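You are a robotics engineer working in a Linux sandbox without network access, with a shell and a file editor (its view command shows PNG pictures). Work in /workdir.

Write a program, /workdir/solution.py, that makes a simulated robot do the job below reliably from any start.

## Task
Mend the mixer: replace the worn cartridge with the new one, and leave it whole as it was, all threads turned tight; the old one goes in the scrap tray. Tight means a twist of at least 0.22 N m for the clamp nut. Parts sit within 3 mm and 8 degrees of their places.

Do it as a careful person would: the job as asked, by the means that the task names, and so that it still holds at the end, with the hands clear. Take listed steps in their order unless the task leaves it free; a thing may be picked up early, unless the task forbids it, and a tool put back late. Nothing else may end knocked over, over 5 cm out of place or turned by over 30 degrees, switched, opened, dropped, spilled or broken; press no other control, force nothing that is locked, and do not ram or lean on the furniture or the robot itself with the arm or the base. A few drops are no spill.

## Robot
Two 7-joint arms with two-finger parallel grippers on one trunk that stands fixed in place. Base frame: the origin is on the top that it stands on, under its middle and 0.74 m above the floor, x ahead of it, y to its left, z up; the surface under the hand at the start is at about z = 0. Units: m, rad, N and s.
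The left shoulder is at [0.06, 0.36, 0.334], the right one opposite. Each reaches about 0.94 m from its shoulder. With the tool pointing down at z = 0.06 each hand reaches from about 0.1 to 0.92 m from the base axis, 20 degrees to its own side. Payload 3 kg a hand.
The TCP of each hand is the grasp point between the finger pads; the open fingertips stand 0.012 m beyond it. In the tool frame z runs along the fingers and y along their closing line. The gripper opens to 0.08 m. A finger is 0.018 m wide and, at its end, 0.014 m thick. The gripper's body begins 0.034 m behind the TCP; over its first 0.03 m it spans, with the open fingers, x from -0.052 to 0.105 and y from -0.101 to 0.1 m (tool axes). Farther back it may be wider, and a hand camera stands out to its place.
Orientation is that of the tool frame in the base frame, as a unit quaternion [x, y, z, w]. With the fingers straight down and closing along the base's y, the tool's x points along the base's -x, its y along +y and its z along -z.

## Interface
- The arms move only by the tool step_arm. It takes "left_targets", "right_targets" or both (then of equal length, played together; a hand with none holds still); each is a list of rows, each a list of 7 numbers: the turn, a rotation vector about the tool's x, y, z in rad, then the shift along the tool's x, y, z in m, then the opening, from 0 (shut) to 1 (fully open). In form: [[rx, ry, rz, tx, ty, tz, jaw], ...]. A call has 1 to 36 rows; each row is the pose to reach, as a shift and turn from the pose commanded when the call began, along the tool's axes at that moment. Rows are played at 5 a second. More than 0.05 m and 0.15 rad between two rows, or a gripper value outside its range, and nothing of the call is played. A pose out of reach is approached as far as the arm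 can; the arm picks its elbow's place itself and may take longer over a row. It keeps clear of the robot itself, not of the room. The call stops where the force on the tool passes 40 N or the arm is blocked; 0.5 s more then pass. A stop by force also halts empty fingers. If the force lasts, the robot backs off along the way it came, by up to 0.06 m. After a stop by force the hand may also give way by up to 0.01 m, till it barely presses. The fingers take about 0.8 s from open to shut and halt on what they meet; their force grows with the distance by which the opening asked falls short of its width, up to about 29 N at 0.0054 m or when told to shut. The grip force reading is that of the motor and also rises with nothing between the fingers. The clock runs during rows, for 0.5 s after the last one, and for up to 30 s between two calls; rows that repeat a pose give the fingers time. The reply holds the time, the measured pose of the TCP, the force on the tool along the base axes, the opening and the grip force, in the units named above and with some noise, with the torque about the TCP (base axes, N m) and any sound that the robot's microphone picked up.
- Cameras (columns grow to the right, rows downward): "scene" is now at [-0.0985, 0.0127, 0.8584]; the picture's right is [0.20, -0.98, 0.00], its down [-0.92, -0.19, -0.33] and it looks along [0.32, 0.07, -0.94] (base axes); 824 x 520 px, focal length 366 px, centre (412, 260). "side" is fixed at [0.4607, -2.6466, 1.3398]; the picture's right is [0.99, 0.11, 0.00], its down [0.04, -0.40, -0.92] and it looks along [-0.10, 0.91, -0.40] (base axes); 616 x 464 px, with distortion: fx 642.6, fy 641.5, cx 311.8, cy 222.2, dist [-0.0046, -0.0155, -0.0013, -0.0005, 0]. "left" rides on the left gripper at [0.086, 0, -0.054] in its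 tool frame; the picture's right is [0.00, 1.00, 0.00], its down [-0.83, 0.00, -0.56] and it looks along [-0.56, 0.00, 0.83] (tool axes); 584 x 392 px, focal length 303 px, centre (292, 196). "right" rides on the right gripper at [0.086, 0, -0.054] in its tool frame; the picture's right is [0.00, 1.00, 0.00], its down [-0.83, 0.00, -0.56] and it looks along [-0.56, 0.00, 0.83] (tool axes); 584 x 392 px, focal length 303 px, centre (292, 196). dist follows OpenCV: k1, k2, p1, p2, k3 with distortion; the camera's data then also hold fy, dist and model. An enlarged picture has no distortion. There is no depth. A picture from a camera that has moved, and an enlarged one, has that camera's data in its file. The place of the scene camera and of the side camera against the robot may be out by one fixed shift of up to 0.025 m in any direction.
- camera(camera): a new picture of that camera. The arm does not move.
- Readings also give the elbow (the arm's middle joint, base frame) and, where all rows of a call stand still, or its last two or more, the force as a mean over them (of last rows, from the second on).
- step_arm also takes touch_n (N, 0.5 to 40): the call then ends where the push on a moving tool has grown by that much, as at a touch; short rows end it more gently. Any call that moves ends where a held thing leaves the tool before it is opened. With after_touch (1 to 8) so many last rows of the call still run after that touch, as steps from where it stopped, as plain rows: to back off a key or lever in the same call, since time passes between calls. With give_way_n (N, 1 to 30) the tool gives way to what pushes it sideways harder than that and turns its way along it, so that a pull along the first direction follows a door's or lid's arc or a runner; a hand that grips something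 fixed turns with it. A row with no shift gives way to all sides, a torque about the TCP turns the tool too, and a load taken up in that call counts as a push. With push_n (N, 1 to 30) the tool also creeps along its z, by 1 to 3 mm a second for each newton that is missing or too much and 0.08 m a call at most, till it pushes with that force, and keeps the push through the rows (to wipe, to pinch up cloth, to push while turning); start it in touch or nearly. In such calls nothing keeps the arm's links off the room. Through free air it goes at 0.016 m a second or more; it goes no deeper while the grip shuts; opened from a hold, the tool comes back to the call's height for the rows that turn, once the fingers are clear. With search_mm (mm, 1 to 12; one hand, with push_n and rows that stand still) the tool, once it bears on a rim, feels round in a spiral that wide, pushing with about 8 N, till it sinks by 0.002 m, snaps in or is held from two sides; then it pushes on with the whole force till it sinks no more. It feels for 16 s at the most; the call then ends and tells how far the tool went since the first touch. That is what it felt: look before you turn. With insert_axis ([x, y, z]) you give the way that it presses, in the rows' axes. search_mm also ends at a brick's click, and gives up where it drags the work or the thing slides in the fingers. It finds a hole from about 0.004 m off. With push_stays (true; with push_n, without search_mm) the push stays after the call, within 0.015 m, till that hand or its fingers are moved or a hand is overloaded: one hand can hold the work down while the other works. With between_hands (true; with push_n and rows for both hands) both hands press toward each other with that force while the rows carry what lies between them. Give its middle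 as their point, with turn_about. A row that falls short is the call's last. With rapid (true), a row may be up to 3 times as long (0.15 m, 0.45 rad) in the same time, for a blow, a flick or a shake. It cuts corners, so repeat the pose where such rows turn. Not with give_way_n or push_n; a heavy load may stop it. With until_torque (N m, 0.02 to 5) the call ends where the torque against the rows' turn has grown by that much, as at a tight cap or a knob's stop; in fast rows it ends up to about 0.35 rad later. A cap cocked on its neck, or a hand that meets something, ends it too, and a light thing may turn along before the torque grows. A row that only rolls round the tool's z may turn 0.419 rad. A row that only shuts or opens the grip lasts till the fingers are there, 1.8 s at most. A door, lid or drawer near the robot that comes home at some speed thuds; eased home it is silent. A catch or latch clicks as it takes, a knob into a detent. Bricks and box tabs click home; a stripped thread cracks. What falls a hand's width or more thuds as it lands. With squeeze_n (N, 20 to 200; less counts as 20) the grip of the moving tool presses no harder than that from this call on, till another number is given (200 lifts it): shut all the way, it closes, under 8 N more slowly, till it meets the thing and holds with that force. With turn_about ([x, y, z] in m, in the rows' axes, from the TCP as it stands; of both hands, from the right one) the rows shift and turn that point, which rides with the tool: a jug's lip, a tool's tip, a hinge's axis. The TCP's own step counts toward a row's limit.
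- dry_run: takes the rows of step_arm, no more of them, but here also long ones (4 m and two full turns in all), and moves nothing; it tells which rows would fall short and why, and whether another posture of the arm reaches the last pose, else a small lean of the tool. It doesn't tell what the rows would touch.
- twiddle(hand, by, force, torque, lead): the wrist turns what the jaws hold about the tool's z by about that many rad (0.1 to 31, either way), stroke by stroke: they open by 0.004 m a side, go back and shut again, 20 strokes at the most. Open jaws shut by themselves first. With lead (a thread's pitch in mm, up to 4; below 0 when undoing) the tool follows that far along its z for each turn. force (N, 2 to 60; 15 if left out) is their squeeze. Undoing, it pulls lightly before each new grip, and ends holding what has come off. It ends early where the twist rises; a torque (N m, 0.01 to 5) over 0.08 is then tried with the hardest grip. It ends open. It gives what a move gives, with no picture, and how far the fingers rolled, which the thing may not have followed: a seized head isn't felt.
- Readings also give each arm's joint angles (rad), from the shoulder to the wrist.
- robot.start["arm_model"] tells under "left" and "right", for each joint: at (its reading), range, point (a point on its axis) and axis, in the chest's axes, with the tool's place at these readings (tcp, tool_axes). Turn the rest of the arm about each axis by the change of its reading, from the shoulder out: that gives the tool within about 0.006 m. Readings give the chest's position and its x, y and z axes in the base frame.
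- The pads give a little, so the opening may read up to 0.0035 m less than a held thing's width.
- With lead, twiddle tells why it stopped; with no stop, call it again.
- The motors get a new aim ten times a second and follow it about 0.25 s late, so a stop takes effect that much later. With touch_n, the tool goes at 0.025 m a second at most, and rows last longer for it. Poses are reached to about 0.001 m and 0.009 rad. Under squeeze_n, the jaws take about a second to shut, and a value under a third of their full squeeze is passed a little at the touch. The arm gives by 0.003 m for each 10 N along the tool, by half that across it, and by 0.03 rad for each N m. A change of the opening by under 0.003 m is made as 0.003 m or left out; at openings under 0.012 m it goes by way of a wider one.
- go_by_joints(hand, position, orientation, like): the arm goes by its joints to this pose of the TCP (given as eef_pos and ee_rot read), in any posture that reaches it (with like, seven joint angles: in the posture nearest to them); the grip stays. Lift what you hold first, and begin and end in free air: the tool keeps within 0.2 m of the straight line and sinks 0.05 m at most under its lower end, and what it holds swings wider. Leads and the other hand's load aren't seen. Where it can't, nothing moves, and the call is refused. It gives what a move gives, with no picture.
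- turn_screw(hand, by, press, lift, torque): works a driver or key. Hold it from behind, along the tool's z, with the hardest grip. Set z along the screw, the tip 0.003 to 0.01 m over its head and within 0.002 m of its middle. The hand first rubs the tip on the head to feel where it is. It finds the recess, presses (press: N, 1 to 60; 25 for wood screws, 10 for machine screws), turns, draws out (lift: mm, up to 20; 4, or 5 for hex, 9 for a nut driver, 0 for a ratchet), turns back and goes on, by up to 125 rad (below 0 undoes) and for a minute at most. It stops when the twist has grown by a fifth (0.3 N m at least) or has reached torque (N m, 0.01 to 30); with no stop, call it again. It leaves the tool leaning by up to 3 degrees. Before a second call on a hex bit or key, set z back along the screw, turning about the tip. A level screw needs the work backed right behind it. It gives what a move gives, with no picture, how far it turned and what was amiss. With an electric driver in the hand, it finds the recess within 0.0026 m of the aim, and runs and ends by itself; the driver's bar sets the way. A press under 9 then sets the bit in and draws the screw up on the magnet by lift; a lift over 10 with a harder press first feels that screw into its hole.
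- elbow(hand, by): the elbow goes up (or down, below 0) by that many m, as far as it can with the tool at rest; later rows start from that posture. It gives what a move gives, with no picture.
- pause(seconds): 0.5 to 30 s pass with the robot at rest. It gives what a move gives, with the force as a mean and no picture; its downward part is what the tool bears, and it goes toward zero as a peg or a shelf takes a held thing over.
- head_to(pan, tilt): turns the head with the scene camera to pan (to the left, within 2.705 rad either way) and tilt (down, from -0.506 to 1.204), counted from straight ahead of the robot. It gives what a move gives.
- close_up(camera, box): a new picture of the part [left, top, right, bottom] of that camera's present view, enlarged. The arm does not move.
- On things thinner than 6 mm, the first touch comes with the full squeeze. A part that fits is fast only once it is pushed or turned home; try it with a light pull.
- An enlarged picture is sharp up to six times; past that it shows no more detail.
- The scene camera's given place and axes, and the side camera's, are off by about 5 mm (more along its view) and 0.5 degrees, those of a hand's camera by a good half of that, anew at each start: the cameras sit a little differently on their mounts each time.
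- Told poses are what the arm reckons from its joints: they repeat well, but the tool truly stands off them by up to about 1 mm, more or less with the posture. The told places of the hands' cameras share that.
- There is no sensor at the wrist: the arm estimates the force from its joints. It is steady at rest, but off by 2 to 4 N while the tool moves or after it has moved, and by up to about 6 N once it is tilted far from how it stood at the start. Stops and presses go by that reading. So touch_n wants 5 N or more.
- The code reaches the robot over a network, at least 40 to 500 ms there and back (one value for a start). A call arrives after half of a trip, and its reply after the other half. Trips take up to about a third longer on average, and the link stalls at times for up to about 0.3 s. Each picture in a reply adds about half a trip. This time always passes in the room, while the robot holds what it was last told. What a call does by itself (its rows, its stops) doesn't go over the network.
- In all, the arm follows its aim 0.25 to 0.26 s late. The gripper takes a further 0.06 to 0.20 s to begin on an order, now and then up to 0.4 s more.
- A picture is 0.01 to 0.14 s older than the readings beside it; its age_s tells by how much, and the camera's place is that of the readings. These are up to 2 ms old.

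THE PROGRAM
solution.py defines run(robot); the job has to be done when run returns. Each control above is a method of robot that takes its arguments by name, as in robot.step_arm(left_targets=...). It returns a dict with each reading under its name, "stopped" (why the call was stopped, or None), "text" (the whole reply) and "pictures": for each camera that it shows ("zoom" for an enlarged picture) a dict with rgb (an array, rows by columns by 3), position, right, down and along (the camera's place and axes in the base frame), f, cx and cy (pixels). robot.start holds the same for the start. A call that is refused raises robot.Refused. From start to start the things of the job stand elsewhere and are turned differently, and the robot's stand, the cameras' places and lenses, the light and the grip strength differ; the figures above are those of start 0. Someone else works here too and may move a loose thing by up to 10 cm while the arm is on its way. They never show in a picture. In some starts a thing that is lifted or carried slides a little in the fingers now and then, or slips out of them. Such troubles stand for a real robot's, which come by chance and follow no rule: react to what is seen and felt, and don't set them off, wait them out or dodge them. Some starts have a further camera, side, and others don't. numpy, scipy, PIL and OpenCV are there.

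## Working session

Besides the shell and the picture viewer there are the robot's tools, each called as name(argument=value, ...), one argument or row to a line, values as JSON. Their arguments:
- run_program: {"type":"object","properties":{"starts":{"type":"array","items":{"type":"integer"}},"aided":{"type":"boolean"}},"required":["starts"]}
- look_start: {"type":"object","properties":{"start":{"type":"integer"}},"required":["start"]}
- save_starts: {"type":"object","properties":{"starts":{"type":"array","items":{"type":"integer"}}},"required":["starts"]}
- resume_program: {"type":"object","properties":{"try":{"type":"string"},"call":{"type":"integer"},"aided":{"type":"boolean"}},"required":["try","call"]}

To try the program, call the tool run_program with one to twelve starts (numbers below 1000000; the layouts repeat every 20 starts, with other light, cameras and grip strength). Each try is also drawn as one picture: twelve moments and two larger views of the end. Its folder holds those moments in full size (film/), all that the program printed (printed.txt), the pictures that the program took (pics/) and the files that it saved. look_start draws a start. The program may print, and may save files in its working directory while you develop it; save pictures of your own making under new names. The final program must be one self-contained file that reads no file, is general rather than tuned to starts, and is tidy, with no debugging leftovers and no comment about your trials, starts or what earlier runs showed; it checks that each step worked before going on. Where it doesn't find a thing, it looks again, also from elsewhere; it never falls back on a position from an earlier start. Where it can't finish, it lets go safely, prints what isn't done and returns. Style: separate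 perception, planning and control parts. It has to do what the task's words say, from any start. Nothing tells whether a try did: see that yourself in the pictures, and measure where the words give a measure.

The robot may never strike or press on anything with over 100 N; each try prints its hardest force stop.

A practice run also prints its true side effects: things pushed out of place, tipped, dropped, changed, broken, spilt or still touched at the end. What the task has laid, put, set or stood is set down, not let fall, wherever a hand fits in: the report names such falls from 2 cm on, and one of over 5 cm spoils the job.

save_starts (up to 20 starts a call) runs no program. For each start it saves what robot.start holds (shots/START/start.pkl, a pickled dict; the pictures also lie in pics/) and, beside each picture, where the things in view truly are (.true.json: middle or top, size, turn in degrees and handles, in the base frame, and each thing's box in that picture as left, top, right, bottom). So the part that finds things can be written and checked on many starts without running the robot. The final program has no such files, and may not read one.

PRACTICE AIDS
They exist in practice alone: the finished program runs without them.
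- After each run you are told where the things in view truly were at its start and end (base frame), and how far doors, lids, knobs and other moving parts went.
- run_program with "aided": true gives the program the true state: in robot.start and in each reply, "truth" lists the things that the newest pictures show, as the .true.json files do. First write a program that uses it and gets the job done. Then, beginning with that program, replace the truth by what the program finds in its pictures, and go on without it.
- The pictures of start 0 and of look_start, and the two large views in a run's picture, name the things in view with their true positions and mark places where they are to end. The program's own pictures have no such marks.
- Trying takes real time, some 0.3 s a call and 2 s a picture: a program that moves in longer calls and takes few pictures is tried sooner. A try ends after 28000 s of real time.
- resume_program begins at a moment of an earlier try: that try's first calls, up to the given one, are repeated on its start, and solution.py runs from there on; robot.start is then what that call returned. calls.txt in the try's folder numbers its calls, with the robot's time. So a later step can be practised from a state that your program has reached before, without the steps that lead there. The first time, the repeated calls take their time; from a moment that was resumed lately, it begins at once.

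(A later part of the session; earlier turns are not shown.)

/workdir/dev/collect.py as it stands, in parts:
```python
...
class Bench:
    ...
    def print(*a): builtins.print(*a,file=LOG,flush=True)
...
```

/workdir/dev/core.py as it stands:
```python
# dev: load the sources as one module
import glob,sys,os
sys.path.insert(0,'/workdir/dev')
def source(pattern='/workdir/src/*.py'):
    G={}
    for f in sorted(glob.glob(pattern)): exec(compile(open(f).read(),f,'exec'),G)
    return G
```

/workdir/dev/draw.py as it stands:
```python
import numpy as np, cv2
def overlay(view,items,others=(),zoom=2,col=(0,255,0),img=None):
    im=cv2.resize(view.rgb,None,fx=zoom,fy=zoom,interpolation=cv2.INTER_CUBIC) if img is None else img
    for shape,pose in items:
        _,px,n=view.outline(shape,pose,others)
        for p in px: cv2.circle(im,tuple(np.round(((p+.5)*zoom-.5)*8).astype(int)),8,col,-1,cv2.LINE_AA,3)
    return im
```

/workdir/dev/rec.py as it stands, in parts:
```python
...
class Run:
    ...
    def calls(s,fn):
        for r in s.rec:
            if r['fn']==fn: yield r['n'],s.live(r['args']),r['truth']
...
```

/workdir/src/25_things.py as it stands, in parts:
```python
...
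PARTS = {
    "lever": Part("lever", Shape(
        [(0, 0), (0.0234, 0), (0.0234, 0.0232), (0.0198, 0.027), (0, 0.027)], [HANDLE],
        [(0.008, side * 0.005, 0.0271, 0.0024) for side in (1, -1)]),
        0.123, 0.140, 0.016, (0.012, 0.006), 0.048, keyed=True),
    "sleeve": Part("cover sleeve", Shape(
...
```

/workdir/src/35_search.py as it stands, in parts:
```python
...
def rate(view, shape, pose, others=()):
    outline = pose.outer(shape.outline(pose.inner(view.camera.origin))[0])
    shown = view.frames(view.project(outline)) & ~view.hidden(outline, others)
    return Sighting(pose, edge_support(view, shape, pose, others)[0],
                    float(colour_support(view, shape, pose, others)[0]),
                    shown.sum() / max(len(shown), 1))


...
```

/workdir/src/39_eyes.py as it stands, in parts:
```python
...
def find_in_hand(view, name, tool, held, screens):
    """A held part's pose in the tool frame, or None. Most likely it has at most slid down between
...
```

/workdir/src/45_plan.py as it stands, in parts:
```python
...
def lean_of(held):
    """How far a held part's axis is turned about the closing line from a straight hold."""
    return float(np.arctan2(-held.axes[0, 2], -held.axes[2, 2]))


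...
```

```bash
cd /workdir; W=170 ./lg 032_start59 'push_n|snap|measure_on|insert|TOUCH' | awk '/insert sleeve/{p=1} p' | head -24; W=170 ./lg 032_start59 'measure_on|DROPPED|torque asked'; echo; W=170 ./lg '03[19]_*' 'push_n.: (24|30|28)' | grep -B1 "30} heard" | cut -c1-130
```

```text
 629 1514.5 > insert sleeve
 651 1551.0 > insert sleeve
 700 1654.3 . step_arm {'touch_n': 7.0} TOUCH [172.6 143.6 29.6] [1.5, -2.9, -2.9] q 0.96 0.85 0.16
 727 1706.3 . step_arm {'touch_n': 7.0} TOUCH [184.4 142.6 23.9] [2.5, -1.4, -2.1] q 1.08 0.9 0.07
 744 1734.2 > insert sleeve
 751 1747.3 . step_arm {'touch_n': 7.0} TOUCH [281.9 0.6 107.3] [1.7, 0.1, 2.0] q 1.0 0.11 0.01
 752 1749.0 . step_arm {'push_n': 15} [282.2 0.7 106.8] [-1.1, -4.1, 13.9] q 1.0 0.11 0.02
 753 1750.8 . step_arm {'push_n': 22} [282.3 0.9 106.8] [-2.7, -6.8, 19.6] q 1.0 0.11 0.01
 754 1752.5 . step_arm {'push_n': 30} [282.3 0.9 106.8] [-1.4, -9.7, 26.9] q 1.0 0.11 0.02
 755 1754.3 . step_arm {'push_n': 30} [282.3 0.9 106.8] [-2.6, -11.2, 29.5] q 1.0 0.11 0.02
 755 1754.3 !! insert the cover sleeve does not snap home
 765 1774.7 . step_arm {'touch_n': 7.0} TOUCH [240.6 161.1 18.7] [0.5, -0.4, 0.8] q 1.16 0.59 0.07
 779 1795.7 > insert sleeve
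 786 1808.7 . step_arm {'touch_n': 7.0} TOUCH [281.7 -0.2 107.2] [-0.8, -1.2, 0.4] q 0.92 0.1 0.09
 787 1810.5 . step_arm {'push_n': 15} [281.8 -0. 106.9] [-4.3, -6.3, 13.6] q 0.92 0.11 0.09
 788 1812.3 . step_arm {'push_n': 22} [281.9 0.1 106.9] [-4.2, -7.6, 23.2] q 0.92 0.11 0.09
 789 1814.1 . step_arm {'push_n': 30} [281.9 0.1 106.9] [-5.6, -7.1, 24.7] q 0.92 0.1 0.09
 790 1815.9 . step_arm {'push_n': 30} [281.8 0.1 106.9] [-9.2, -13.0, 33.5] q 0.92 0.1 0.09
 790 1815.9 !! insert the cover sleeve does not snap home
 800 1835.8 . step_arm {'touch_n': 7.0} TOUCH [240. 160.2 18.3] [-1.3, 0.8, 1.8] q 1.09 0.59 0.13
 814 1857.4 > insert sleeve
 821 1870.4 . step_arm {'touch_n': 7.0} TOUCH [282. 0.1 107.2] [-0.1, -0.6, 1.1] q 0.88 0.11 0.13
 822 1872.2 . step_arm {'push_n': 15} [282. 0.4 106.8] [-3.1, -4.7, 14.5] q 0.88 0.11 0.13
 823 1873.9 . step_arm {'push_n': 22} [282.1 0.4 106.8] [-5.0, -4.4, 21.8] q 0.88 0.11 0.13
## 032_start59
 39 79.7 DROPPED lever [283.4 132.5 180.8]
 131 343.9 DROPPED nut [298.7 -0.8 179.6]
 156 406.4 . twiddle the twist at the wrist rose to the torque asked for fingers rolled: -0.803 [283.4 0.5 113.4] [0.6, -0.1, 0.7] q 0.84 0.09 0.17
 160 424.6 . twiddle the twist at the wrist rose to the torque asked for fingers rolled: -0.192 [282.6 0.9 110.8] [0.0, 0.3, -0.7] q 0.79 0.1 0.22
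 169 466.9 . twiddle the twist at the wrist rose to the torque asked for fingers rolled: -0.122 [281.2 0.5 110.1] [0.1, 0.6, 1.1] q 0.76 0.1 0.25
 204 537.9 DROPPED ring [359. 140.2 143.1]
 268 659.3 DROPPED old [ 335.7 -221.6 133.6]
 521 1243.9 = measure_on_mixer new m0.57 at[282.1 0.3 66.7] tilt 0 ERR[ 0.6 0.4 -1.3] dh 1.1 (true tilt 0)
 546 1289.0 = measure_on_mixer ring m0.39 at[282.3 0.5 99.6] tilt 0 ERR[ 0.3 0.5 -0.4] (true tilt 0)
 611 1471.5 . twiddle the twist at the wrist rose to the torque asked for fingers rolled: 1.85 [282.2 0.4 109.9] [0.0, -0.5, 0.0] q 0.57 0.11 0.43
 615 1490.3 . twiddle the twist at the wrist rose to the torque asked for fingers rolled: 0.017 [282. 0.7 110.9] [-0.1, -0.7, 0.1] q 0.43 0.11 0.56
 618 1494.1 = measure_on_mixer nut m0.55 at[282.2 0.5 90.6] tilt 0 ERR[ 0.2 0.5 -1.4] (true tilt 0)
 632 1518.6 DROPPED sleeve [250.5 132.8 184.1]
 654 1556.0 DROPPED sleeve [278.1 24.7 183.9]
1009 2199.5 = measure_on_mixer sleeve m0.63 at[282.3 0.6 88.3] tilt 0 ERR[-0.7 -0.4 0.3] (true tilt 0)
1033 2242.2 = measure_on_mixer lever m0.63 at[282.4 0.4 123. ] tilt 0 ERR[0.6 0.9 0. ] dh 0.6 (true tilt 0)

## 031_start43
 354 798.4 . step_arm {'push_n': 30} heard: snap [231.9 49.4 138.2] [-4.2, -9.3, 26.9] q 0.92 0.06 0.25
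--
## 031_start46
 346 740.6 . step_arm {'push_n': 30} heard: snap [282.6 100.2 139.1] [-2.0, -9.7, 28.1] q 0.8 0.22 0.31
--
## 031_start51
 334 710.8 . step_arm {'push_n': 30} heard: snap [281.1 99.9 139. ] [-3.6, -11.0, 29.6] q 0.49 0.26 0.62
## 031_start53
 381 819.5 . step_arm {'push_n': 30} heard: snap [281.4 150. 138.7] [-4.6, -10.6, 29.8] q 1.19 0.31 -0.03
--
## 031_start57
 348 790.8 . step_arm {'push_n': 30} heard: snap [281.4 149.8 138.3] [-1.5, -13.0, 29.4] q 1.3 0.32 -0.13
--
 395 904.2 . step_arm {'push_n': 24} [282.7 100.4 139.3] [-2.6, -3.6, 22.0] q 0.95 0.22 0.16
 396 905.9 . step_arm {'push_n': 30} heard: snap [282.4 100.1 138.5] [-2.3, -0.5, 26.9] q 0.95 0.22 0.16
--
 573 1140.8 . step_arm {'push_n': 24} [182. 0.4 140.3] [-1.3, -0.2, 20.8] q 1.28 -0.1 -0.04
 574 1142.4 . step_arm {'push_n': 30} heard: snap [182.1 0.5 139.4] [-2.2, -1.9, 26.4] q 1.28 -0.1 -0.04
```

```bash
cd /workdir; W=150 ./lg '03[4-7]_start59' 'push_n|snap|PROBE|probe' | head -70
```

```text
## 034_start59
 41 83.2 . step_arm {'push_n': 10} [282.7 0.8 140.1] [-2.3, 0.3, 6.7] q 0.94 0.01 0.08
 42 84.9 . step_arm {'push_n': 13} [282.5 1. 140.1] [-0.6, -0.4, 10.7] q 0.94 0.01 0.08
 43 86.7 . step_arm {'push_n': 16} [282.6 1. 140. ] [-1.5, -2.3, 16.1] q 0.94 0.01 0.08
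 44 88.4 . step_arm {'push_n': 19} [282.6 0.9 140. ] [-1.3, -0.4, 17.5] q 0.94 0.01 0.08
 45 90.2 . step_arm {'push_n': 22} heard: snap [282.5 0.8 138.9] [-2.1, -5.1, 20.9] q 0.94 0.01 0.08
 74 143.2 . step_arm {'push_n': 10} [282.8 0.5 107.7] [-2.8, 1.5, 9.2] q 0.84 0.1 0.17
 75 145.0 . step_arm {'push_n': 13} [282.8 0.9 107.6] [-4.8, -0.4, 14.4] q 0.84 0.11 0.17
 76 146.8 . step_arm {'push_n': 16} heard: snap [282.1 0.6 106.6] [-4.0, -0.9, 15.2] q 0.84 0.11 0.17
 86 166.3 . step_arm {'push_n': 10} [282.4 0.8 107.6] [-2.8, -1.3, 9.5] q 0.83 0.11 0.18
 87 168.1 . step_arm {'push_n': 13} [282.2 0.9 107.6] [-1.4, -0.9, 11.2] q 0.83 0.11 0.18
 88 169.8 . step_arm {'push_n': 16} heard: snap [282. 0.6 106.7] [-0.8, -1.4, 13.6] q 0.83 0.11 0.18
 98 190.4 . step_arm {'push_n': 10} [282.3 1. 107.8] [-1.4, -1.7, 10.8] q 0.81 0.11 0.2
 99 192.7 . step_arm {'push_n': 13} [282.6 0.8 107.7] [-3.0, -2.0, 14.1] q 0.81 0.11 0.19
 100 195.1 . step_arm {'push_n': 16} heard: snap [282.1 0.5 106.7] [-2.3, -4.6, 17.6] q 0.81 0.11 0.2
 110 216.9 . step_arm {'push_n': 10} [282.6 0.6 107.9] [-1.8, 0.8, 9.0] q 0.8 0.11 0.21
 111 220.7 . step_arm {'push_n': 13} heard: snap [282. 0.5 106.5] [-2.1, -4.6, 12.2] q 0.8 0.11 0.21
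 121 240.3 . step_arm {'push_n': 10} [282.7 1.1 107.4] [-2.4, -0.5, 11.0] q 0.78 0.11 0.22
 122 242.1 . step_arm {'push_n': 13} [282.4 1.2 107.3] [-0.8, -0.7, 12.5] q 0.78 0.11 0.22
 123 243.8 . step_arm {'push_n': 16} heard: snap [281.9 0.4 106.7] [-0.4, 0.5, 15.2] q 0.78 0.11 0.22
 135 269.7 . step_arm {'push_n': 9.0, 'search_mm': 4} stopped in row 5 (right hand): it sank and bears again, or is held from two sides; the commanded
 137 272.8 . step_arm {'push_n': 10} [282.4 0.1 107.8] [0.3, 0.9, 9.4] q 0.78 0.11 0.22
 138 274.5 . step_arm {'push_n': 13} heard: snap [282.1 0.5 106.6] [-3.2, 0.0, 11.1] q 0.78 0.11 0.22
 148 293.9 . step_arm {'push_n': 10} [282.4 1.1 107.7] [-2.0, -3.9, 10.0] q 0.77 0.11 0.24
 149 295.6 . step_arm {'push_n': 13} [282.4 1.1 107.6] [-2.8, -4.9, 12.5] q 0.77 0.11 0.24
 150 297.4 . step_arm {'push_n': 16} heard: snap [282. 0.4 106.8] [-6.6, -9.2, 15.3] q 0.77 0.11 0.24
 161 318.9 . step_arm {'push_n': 10} [282.5 0.8 108. ] [-1.6, 0.0, 9.4] q 0.77 0.11 0.24
 162 320.6 . step_arm {'push_n': 13} [282.3 1. 107.8] [0.3, -1.3, 13.2] q 0.77 0.11 0.24
 163 322.4 . step_arm {'push_n': 16} heard: snap [282.1 0.5 106.8] [0.1, -1.9, 16.0] q 0.77 0.11 0.24
 173 342.0 . step_arm {'push_n': 10} [282.5 1. 107.7] [-2.3, -2.2, 9.5] q 0.75 0.11 0.26
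 174 343.8 . step_arm {'push_n': 13} heard: snap [282. 0.4 106.9] [-5.2, -3.4, 10.8] q 0.75 0.11 0.26
## 035_start59
 62 121.5 . step_arm {'push_n': 13} heard: snap [282.5 0.7 106.5] [-2.1, -0.1, 11.3] q 0.92 0.11 0.1
 76 146.8 . step_arm {'push_n': 13} heard: snap [282.2 0.6 106.8] [-4.2, -1.5, 11.8] q 0.83 0.11 0.18
## 036_start59
 62 121.9 . step_arm {'push_n': 13} [282. 0.8 107.6] [-0.1, -0.5, 11.7] q 0.92 0.1 0.09
 63 123.7 . step_arm {'push_n': 17} heard: snap [282. 0.5 106.8] [-0.7, -2.0, 16.0] q 0.92 0.11 0.09
 79 154.1 . step_arm {'push_n': 9.0, 'search_mm': 4} stopped in row 5 (right hand): it sank and bears again, or is held from two sides; the commanded 
 81 157.2 . step_arm {'push_n': 13} [282.6 0.9 107.7] [-1.8, -0.9, 12.7] q 0.83 0.11 0.18
 82 158.9 . step_arm {'push_n': 17} heard: snap [282.3 0.6 106.7] [-1.1, -1.5, 15.9] q 0.84 0.11 0.17
 97 184.8 . step_arm {'push_n': 13} [282.3 0.9 107.9] [-0.1, -1.6, 10.7] q 0.75 0.11 0.25
 98 186.6 . step_arm {'push_n': 17} heard: snap [282. 0.5 106.9] [-1.6, -2.9, 16.4] q 0.75 0.11 0.25
 113 212.4 . step_arm {'push_n': 13} [282.2 0.8 107.8] [-1.4, -1.7, 14.5] q 0.68 0.11 0.32
 114 214.2 . step_arm {'push_n': 17} heard: snap [282. 0.5 106.7] [-1.6, -3.0, 16.7] q 0.68 0.11 0.32
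 129 239.8 . step_arm {'push_n': 13} [282.3 0.8 107.5] [-1.5, -1.6, 13.5] q 0.61 0.11 0.39
 130 241.6 . step_arm {'push_n': 17} heard: snap [282. 0.5 106.6] [-1.8, -1.9, 15.7] q 0.61 0.12 0.39
 145 267.4 . step_arm {'push_n': 13} [282.1 0.6 107.7] [-0.5, -0.3, 12.0] q 0.54 0.12 0.45
 146 269.2 . step_arm {'push_n': 17} heard: snap [281.8 0.1 106.7] [-0.6, -1.9, 15.9] q 0.54 0.12 0.45
 161 295.5 . step_arm {'push_n': 13} [282.2 1. 107.5] [0.3, 0.3, 11.6] q 0.47 0.12 0.52
 162 297.2 . step_arm {'push_n': 17} heard: snap [282.1 0.3 106.5] [-0.6, 1.0, 15.1] q 0.47 0.13 0.52
 177 323.2 . step_arm {'push_n': 13} [281.9 0.6 107.7] [-0.7, -1.5, 11.8] q 0.41 0.13 0.58
 178 324.9 . step_arm {'push_n': 17} heard: snap [281.5 0.1 106.9] [-2.6, -2.4, 18.1] q 0.41 0.13 0.57
 193 350.7 . step_arm {'push_n': 13} [281.9 0.6 107.4] [-0.6, -1.1, 12.6] q 0.34 0.13 0.64
 194 352.5 . step_arm {'push_n': 17} heard: snap [281.8 0.2 106.4] [-1.0, 0.8, 15.3] q 0.34 0.13 0.64
 208 376.7 . step_arm {'touch_n': 7.0} TOUCH heard: snap [282.7 0.5 106.4] [0.4, -2.4, 0.2] q 0.27 0.15 0.7
 209 378.5 . step_arm {'push_n': 13} [282.7 0.5 106.4] [0.2, 0.7, 12.5] q 0.27 0.15 0.7
 210 380.2 . step_arm {'push_n': 17} [282.7 0.5 106.4] [-0.3, -0.6, 15.7] q 0.27 0.15 0.7
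 211 382.0 . step_arm {'push_n': 22} [282.7 0.5 106.4] [1.7, 0.6, 21.5] q 0.27 0.15 0.7
 212 383.7 . step_arm {'push_n': 30} [282.7 0.5 106.4] [-0.1, -2.5, 31.4] q 0.27 0.15 0.7
 226 408.1 . step_arm {'touch_n': 7.0} TOUCH heard: snap [282.2 0.4 106.8] [-0.6, -2.2, -1.2] q 0.2 0.16 0.77
 227 409.9 . step_arm {'push_n': 13} [282.2 0.4 106.7] [-0.4, 1.0, 11.8] q 0.2 0.16 0.77
 228 411.6 . step_arm {'push_n': 17} [282.3 0.4 106.7] [-2.2, -1.0, 18.8] q 0.2 0.16 0.77
 229 413.4 . step_arm {'push_n': 22} [282.3 0.4 106.7] [0.6, 2.0, 17.9] q 0.2 0.16 0.76
 230 415.2 . step_arm {'push_n': 30} [282.3 0.4 106.7] [-1.9, -2.3, 31.8] q 0.2 0.16 0.76
 245 441.0 . step_arm {'push_n': 13} heard: snap [282.3 0.2 106.4] [-1.2, -2.4, 10.2] q 0.08 0.18 0.87
 260 467.3 . step_arm {'push_n': 13} [282.6 0.9 107.2] [-1.2, -1.9, 12.5] q -0.05 0.22 0.99
 261 469.1 . step_arm {'push_n': 17} heard: snap [282.6 0.6 106.4] [-1.3, -1.0, 15.8] q -0.05 0.22 0.98
 276 495.1 . step_arm {'push_n': 13} heard: snap [282.2 0.3 106.3] [-1.9, -4.1, 13.4] q -0.15 0.26 1.07
 291 520.5 . step_arm {'push_n': 13} heard: snap [282.2 0.4 106.4] [0.2, -2.8, 14.5] q -0.11 0.24 1.03
 305 545.1 . step_arm {'touch_n': 7.0} TOUCH heard: snap [281.9 -0.4 105.8] [-1.2, 0.8, -2.6] q -1.0 -0.24 2.1
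```

```bash
cd /workdir; W=150 ./lg 039_start81 | awk '$1>=366 && $1<=398'; cd dev; cat > t_tmp.py <<'E'
from rec import *
from draw import overlay
ims=[]
for run,ns in (('039_start81',(377,380,384,389)),('039_start91',(204,521))):
  r=Run(run)
  for n,a,truth in r.calls('find_in_hand'):
    if n in ns:
        h=find_in_hand(*a); view,name,tool,held,scr=a
        print(n,name,None if h is None else (h.origin*1000,round(np.degrees(lean_of(h)),1),round(rate(view,PARTS[name].shape,tool@h,scr).merit,2)),'prior',held.origin*1000,rate(view,PARTS[name].shape,tool@held,scr))
        ims.append(overlay(view,[(PARTS[name].shape,tool@(h or held))],scr,zoom=1))
ims+=[0*ims[0]]*(len(ims)%2)
Image.fromarray(np.vstack([np.hstack(ims[i:i+2]) for i in range(0,len(ims),2)])).save('/tmp/o.png')
E
python3 t_tmp.py | sed 's/Sighting(pose=.*//' | grep -v '^ '
```

```text
 366 924.3 = measure_on_mixer nut m0.59 at[181.9 100.1 91.6] tilt 0
 366 924.3 > fit sleeve
 366 924.3 > pick_up sleeve
 368 929.5 = go right [219.4 322.2 16.3] twist,pitch,roll [-76. -12. -0.] q 0.72 0.88 0.66
 369 929.5 = find_again sleeve m0.52(0.52,0.83,1.00) at[219.7 323.4 0.3] tilt 0
 377 945.8 = find_in_hand m0.28(0.41,0.50,0.60) NOT SEEN
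 377 945.8 = check_hold sleeve [ 2.9 0. 16. ] lean 11.2 o 0.0551 at[234.9 315.4 78.7] tilt 0
 377 945.8 > insert sleeve
 379 951.1 = go right [182.1 100. 169.8] twist,pitch,roll [-27. -11. -0.] q 0.40 0.03 0.91
 379 951.1 > unwind
 381 956.2 . go_by_joints [181.7 100.7 330.2] [0.7, -1.1, 0.9] q 1.28 -0.21 0.03
 383 960.1 = go right [182.1 100. 169.8] twist,pitch,roll [-27. -11. -0.] q 1.35 0.02 -0.03
 384 960.1 = find_in_hand m0.29(0.42,0.50,0.60) NOT SEEN
 384 960.1 = check_hold sleeve [ 2.9 0. 16. ] lean 11.2 o 0.0551 at[181.8 100.1 153.4] tilt 0
 388 967.6 . step_arm {'touch_n': 7.0} TOUCH [182.3 100. 129.8] [1.2, -2.7, 0.3] q 1.33 0.13 0.0
 389 967.6 = find_in_hand m0.28(0.42,0.50,0.57) NOT SEEN
 389 967.6 = check_hold sleeve [ 2.9 0. 16. ] lean 11.2 o 0.0551 at[182.2 100.3 113.5] tilt 0
 390 973.6 . step_arm {'push_n': 9.0, 'search_mm': 4} stopped in row 5 (right hand): it sank and bears again, or is held from two sides; the commanded
 391 975.3 . step_arm {'touch_n': 7.0} TOUCH [182.2 99.6 106. ] [1.8, -1.1, 0.3] q 1.29 0.2 0.06
 392 977.1 . step_arm {'push_n': 17} [182.3 99.7 105.6] [1.8, -5.4, 14.8] q 1.28 0.2 0.06
 393 979.1 . step_arm {'push_n': 24} [182.3 99.7 105.5] [2.8, -6.8, 21.8] q 1.28 0.21 0.07
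 394 981.0 . step_arm {'push_n': 30} [182.4 99.7 105.5] [1.4, -9.4, 29.4] q 1.28 0.21 0.07
 395 986.3 . step_arm {'push_n': 28} heard: snap [181.9 101.9 105.6] [0.2, -3.0, 26.3] q 1.22 0.21 0.12
 396 988.8 . step_arm heard: pop [181.7 101.6 106.7] [1.2, -1.5, -0.2] q 1.22 0.21 0.12
 398 991.3 = measure_on_mixer sleeve m0.49 at[182.2 100.3 88.3] tilt 0
 398 991.3 > fit lever
 398 991.3 > pick_up lever
377 sleeve None prior [ 2.9  0.  16. ] 
384 sleeve None prior [ 2.9  0.  16. ] 
389 sleeve None prior [ 2.9  0.  16. ] 
204 old None prior [ 0.3 -0.  49.4] 
521 sleeve (array([-7.8, -0. ,  7.2]), np.float64(-128.0), 0.32) prior [-3.6  0.  -6.8] 
```

View /tmp/o.png

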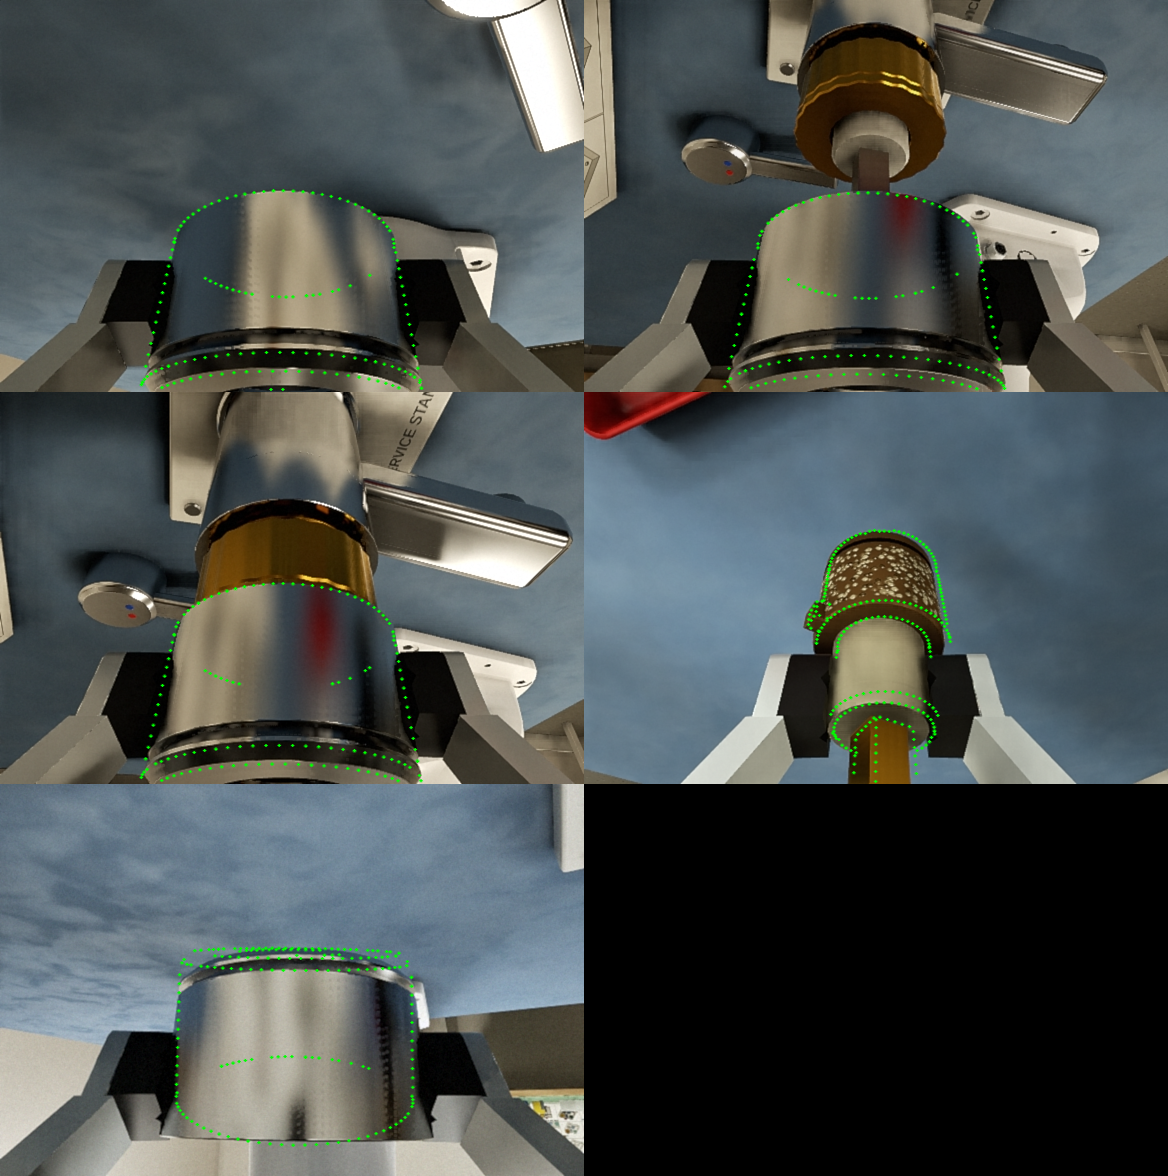

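```bash
cd /workdir && ls && wc -l src/*.py
```

```text
build.sh
dev
lg
m.png
m2.png
old
pics
runs
shots
solution.py
src
start0
    41 src/10_head.py
   222 src/20_geometry.py
   166 src/25_things.py
   180 src/30_view.py
   132 src/35_search.py
   123 src/38_find.py
   148 src/39_eyes.py
   199 src/40_reach.py
   276 src/45_plan.py
   138 src/50_control.py
   429 src/60_hands.py
   282 src/70_job.py
  2336 total
```

```bash
cd /workdir && cat src/70_job.py
```

```text
# =============================================================================
# The job
# =============================================================================

NUT_PITCH = 1.5            # mm
THREAD = 0.004             # how far above its seat the nut rests when it is off its thread
NUT_TORQUE = 0.4           # N m, what the nut is tightened with
TIGHT = 0.3                # N m, with a margin over the 0.22 that count as tight
STROKE = 2.4               # the angle of one stroke on the nut
THREAD_STROKES = 9         # so many run it over the whole thread
PUSH_FITS = ("sleeve", "lever")
TRIES = 10


class Job(Worker):
    """The steps of mending the mixer."""

    def steps(self):
        """(what is to be done, how) in order."""
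        yield "find the mixer, the tray and the new cartridge", self.get_bearings
        for name in reversed(STACK):
            yield f"take off the {PARTS[name].title}", partial(self.set_aside, name)
        yield "put the worn cartridge in the scrap tray", self.scrap
        for name in ("new", *STACK):
            yield f"fit the {PARTS[name].title}", partial(self.fit, name)
        yield "see that the worn cartridge is in the tray, and clear the hands", self.finish

    def persist(self, step):
        """Do a step; after a trouble, free the hand and take the step up from where things stand."""
        for attempt in range(1, TRIES + 1):
            try:
                if attempt > 1:
                    self.recover()
                return step()
            except SETBACKS as trouble:
                if attempt == TRIES:
                    raise
                print(f"trying again: {trouble}")

    def get_bearings(self):
        world, scene = self.world, self.cameras["scene"]
        for side in self.arms:
            self.rest(side)
        scene.mount = None
        view = scene.view()
        seen = find_mixer(view)
        if seen is None:
            raise Trouble("the mixer is not to be seen")
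        world.mixer = Pose.level(seen.origin * [1, 1, 0], seen.heading)
        world.fitted = ["old", *STACK]
        world.leaflet = find_leaflet(view, world.sights("leaflet"))
        self.calibrate(working_side(world))
        scene.mount = Pose((world.mixer.origin - seen.origin) @ view.told.axes, np.eye(3))
        self.survey()
        view = scene.view(world.mixer.origin, 0.6)
        new = best_of(find_anywhere(view, world, "new", world.sights("new")), MAYBE)
        if new is None:
            self.locate("new")
        else:
            world.loose["new"] = new
            self.doubt("new")

    # --- taking apart --------------------------------------------------------

    def reach_round(self, name, rise=0.0):
        """Bring the working hand's open fingers round a part on the mixer."""
        side = working_side(self.world)
        move = self.go(plan_removals(self.world, side, name, self.arms[side].tool))
        self.arm.close_in(move.tool.shifted(rise * UP))

    def take_off(self, name):
        """Take the topmost part off the mixer."""
        if name == "nut":
            self.reach_round(name, THREAD)
            self.unscrew()
        else:
            self.reach_round(name)
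            self.grip(name, self.world.seat(name))
        self.world.fitted.remove(name)
        self.lift_clear()

    def turn_nut(self, angle, torque):
        """One stroke of the hand that is round the nut. Gives the twist that ended it, if any.
        Short strokes about the wrist's middle change the arm's posture least."""
        arm, part = self.arm, PARTS["nut"]
        arm.set_opening(part.width + 0.012)
        if arm.is_numb:
            self.unwind(arm)
            self.reach_round("nut", THREAD)
        place = self.world.seat("nut").origin + (THREAD + part.grip) * UP
        start = Pose(place, tool_axes(bearing(place - SHOULDERS[arm.side]) + angle / 2))
        stances = stances_along([arm.stance, stance_of(arm.side, start)])
        arm.travel([arm.tool] + [tool_at(arm.side, stance) for stance in stances])
        arm.close_in(start, steps=0)
        return arm.twiddle(angle, NUT_PITCH, torque)

    def unscrew(self):
        """Undo the nut until it follows a light pull."""
        arm, part = self.arm, PARTS["nut"]
        for strokes in (THREAD_STROKES, 3, 3, 3):
            for _ in range(strokes):
                self.turn_nut(-STROKE, 2 * NUT_TORQUE)
                if arm.opening < part.width + 0.003:   # a stroke ends shut on a nut that is off
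                    break
            self.close_on("nut")
            if self.comes_free(14.0):
                return self.note_held("nut", Pose.level(arm.tool.origin - part.grip * UP))
        raise Trouble("the clamp nut does not come off its thread")

    def note_if_threaded(self):
        """A nut that has dropped back on its thread may have caught in it."""
        world = self.world
        self.locate("nut")
        nut, resting = world.loose["nut"], world.seat("nut").shifted(THREAD / 2 * UP)
        if np.linalg.norm(nut.origin - resting.origin) < THREAD and nut.tilt < 0.1:
            self.note_fitted("nut")

    def is_set_aside(self, name):
        """Whether a part is off the mixer and out of the tray."""
        self.locate(name)
        middle = self.world.loose[name].outer(PARTS[name].shape.middle)
        return self.world.floor(middle) == 0.0 and middle[2] < 0.05

    def set_aside(self, name):
        takers = [working_side(self.world)]
        if name == "nut" and name not in self.world.fitted:
            self.note_if_threaded()
        if name in self.world.fitted:
            self.take_off(name)
            self.put_on_bench(takers)
        if not self.is_set_aside(name):
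            self.pick_up(name, takers)
            self.put_on_bench(takers)
            if not self.is_set_aside(name):
                raise Trouble(f"the {PARTS[name].title} is not on the bench")

    def in_tray(self, name):
        self.locate(name)
        points = self.world.tray.inner(self.world.loose[name].outer(PARTS[name].shape.points))
        return (np.abs(points[:, :2]).max(0) < TRAY.high[:2]).all() and points[:, 2].min() < 0.012

    def scrap(self):
        """Stand the worn cartridge in the tray, by way of the bench if no hand reaches both."""
        world = self.world
        for _ in range(6):
            if "old" not in world.fitted and self.in_tray("old"):
                return
            self.survey()
            if world.tray is None:
                raise Trouble("the scrap tray is not to be seen")
            takers = tray_takers(world)
            if "old" in world.fitted:
                self.take_off("old")
            else:
                self.pick_up("old", takers)
            if self.arm.side in takers:
                self.put_in_tray()
            else:
                self.put_on_bench(takers)
        raise Trouble("the worn cartridge does not get into the tray")

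    # --- putting together ----------------------------------------------------

    def fit(self, name):
        """Take a part, standing it up or handing it over first if need be, and fit it."""
        world, side = self.world, working_side(self.world)
        if name in world.fitted:
            self.take_off(name)
            self.put_on_bench([side])
        for _ in range(6):
            self.pick_up(name, [side], to_fit=True)
            if self.arm.side == side and plan_fittings(world, side, name, self.held):
                self.insert(name)
                return self.check_seated(name)
            self.put_on_bench([side])
        raise Trouble(f"there is no hold on the {PARTS[name].title} with which to fit it")

    def foot_height(self):
        """How far the held part is above its seat."""
        return (self.arm.tool @ self.held).origin[2] - PARTS[self.load].seat

    def insert(self, name):
        world, arm, part = self.world, self.arm, PARTS[name]
        moves = rank_at_mixer(world, name, plan_fittings(world, arm.side, name, self.held), arm.tool)
        above = (world.summit + 0.015 - part.seat) * UP
        move = self.go((replace(move, tool=move.tool.shifted(above)) for move in moves), back=0.0)
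        if arm.is_numb:
            self.unwind(arm)
            self.go([move], back=0.0)
        self.check_hold()
        if not is_good_hold(name, self.held):
            raise Trouble(f"the {part.title} has shifted in the fingers")
        seated = min((move.tool for move in plan_fittings(world, arm.side, name, self.held) or [move]),
                     key=lambda tool: np.linalg.norm(turn_between(tool.axes, arm.tool.axes)))
        arm.sounds = ""
        self.slide_on(name, seated)
        if name in PUSH_FITS:
            self.press_home()
        self.let_go()
        if name == "nut":
            self.screw_down()

    def slide_on(self, name, seated):
        """Lower the part over the mixer until it bears on its seat, its catch or its thread."""
        arm, part = self.arm, PARTS[name]
        slack = {"nut": 0.0065, "sleeve": 0.006, "lever": 0.005}.get(name, 0.0025)
        for rise in (0.008, 0.005, 0.002):
            if arm.feel_to(seated.shifted((part.entry - part.seat + rise) * UP), 10.0, 0.004):
                break
        for _ in range(4):
            arm.feel_to(arm.tool.shifted(-(self.foot_height() + 0.004) * UP))
            if self.foot_height() > slack:
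                self.check_hold()
            if self.foot_height() <= slack:
                return
            if name == "new" and self.foot_height() < 0.008:
                arm.press_and_twist(6.0, 0.16)
            else:
                arm.press(9.0, search_mm=4)
        raise Trouble(f"the {part.title} does not go on")

    def press_home(self):
        """Push the held part straight down, ever harder and at last with a wriggle, until it snaps."""
        arm, part = self.arm, PARTS[self.load]
        pushes = [partial(arm.press, force, give_way_n=2) for force in (17, 24, 30)]
        pushes += [partial(arm.press_and_twist, 28, 0.02 if part.keyed else 0.4),
                   partial(arm.press, 30, search_mm=2)]
        for push in pushes:
            if "snap" not in arm.sounds:
                push()
        if "snap" not in arm.sounds:
            raise Trouble(f"the {part.title} does not snap home")

    def screw_down(self):
        """Turn the nut, which rests on its thread, until two strokes running end tight."""
        arm, tight = self.arm, 0
        self.note_fitted("nut")
        self.reach_round("nut", THREAD)
        for _ in range(2 * THREAD_STROKES):
            tight = tight + 1 if self.turn_nut(STROKE, NUT_TORQUE) >= TIGHT else 0
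            if tight == 2:
                arm.set_opening(finger_room("nut")[0])
                return arm.move_to(backed(arm.tool, HOVER), 0.015)
        raise Trouble("the clamp nut does not get tight")

    def check_seated(self, name):
        seat = self.world.seat(name)
        sighting = measure_on_mixer(self.view_of(name, seat, 0.02), name, seat, self.screens(name))
        if sighting.merit < MAYBE or not close_to(sighting.pose, seat, 0.003, 0.1):
            raise Trouble(f"the {PARTS[name].title} is not on its seat")
        self.note_fitted(name)

    def note_fitted(self, name):
        self.world.loose.pop(name, None)
        self.leads.pop(name, None)
        if name not in self.world.fitted:
            self.world.fitted.append(name)

    def finish(self):
        world = self.world
        tray = world.tray
        self.survey()
        if np.linalg.norm(world.tray.origin - tray.origin) > 0.015:
            self.doubt("old", world.tray.origin)
        self.scrap()
        for side in self.arms:
            self.rest(side)


def run(robot):
    job = Job(robot)
    steps = list(job.steps())
    for index, (_, step) in enumerate(steps):
        try:
            job.persist(step)
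        except SETBACKS as trouble:
            with suppress(*SETBACKS):
                job.recover()
            job.give_up()
            print(f"Stopped: {trouble}. Not done:", "; ".join(what for what, _ in steps[index:]))
            return
    print("The mixer is whole again, and the worn cartridge is in the scrap tray.")
```

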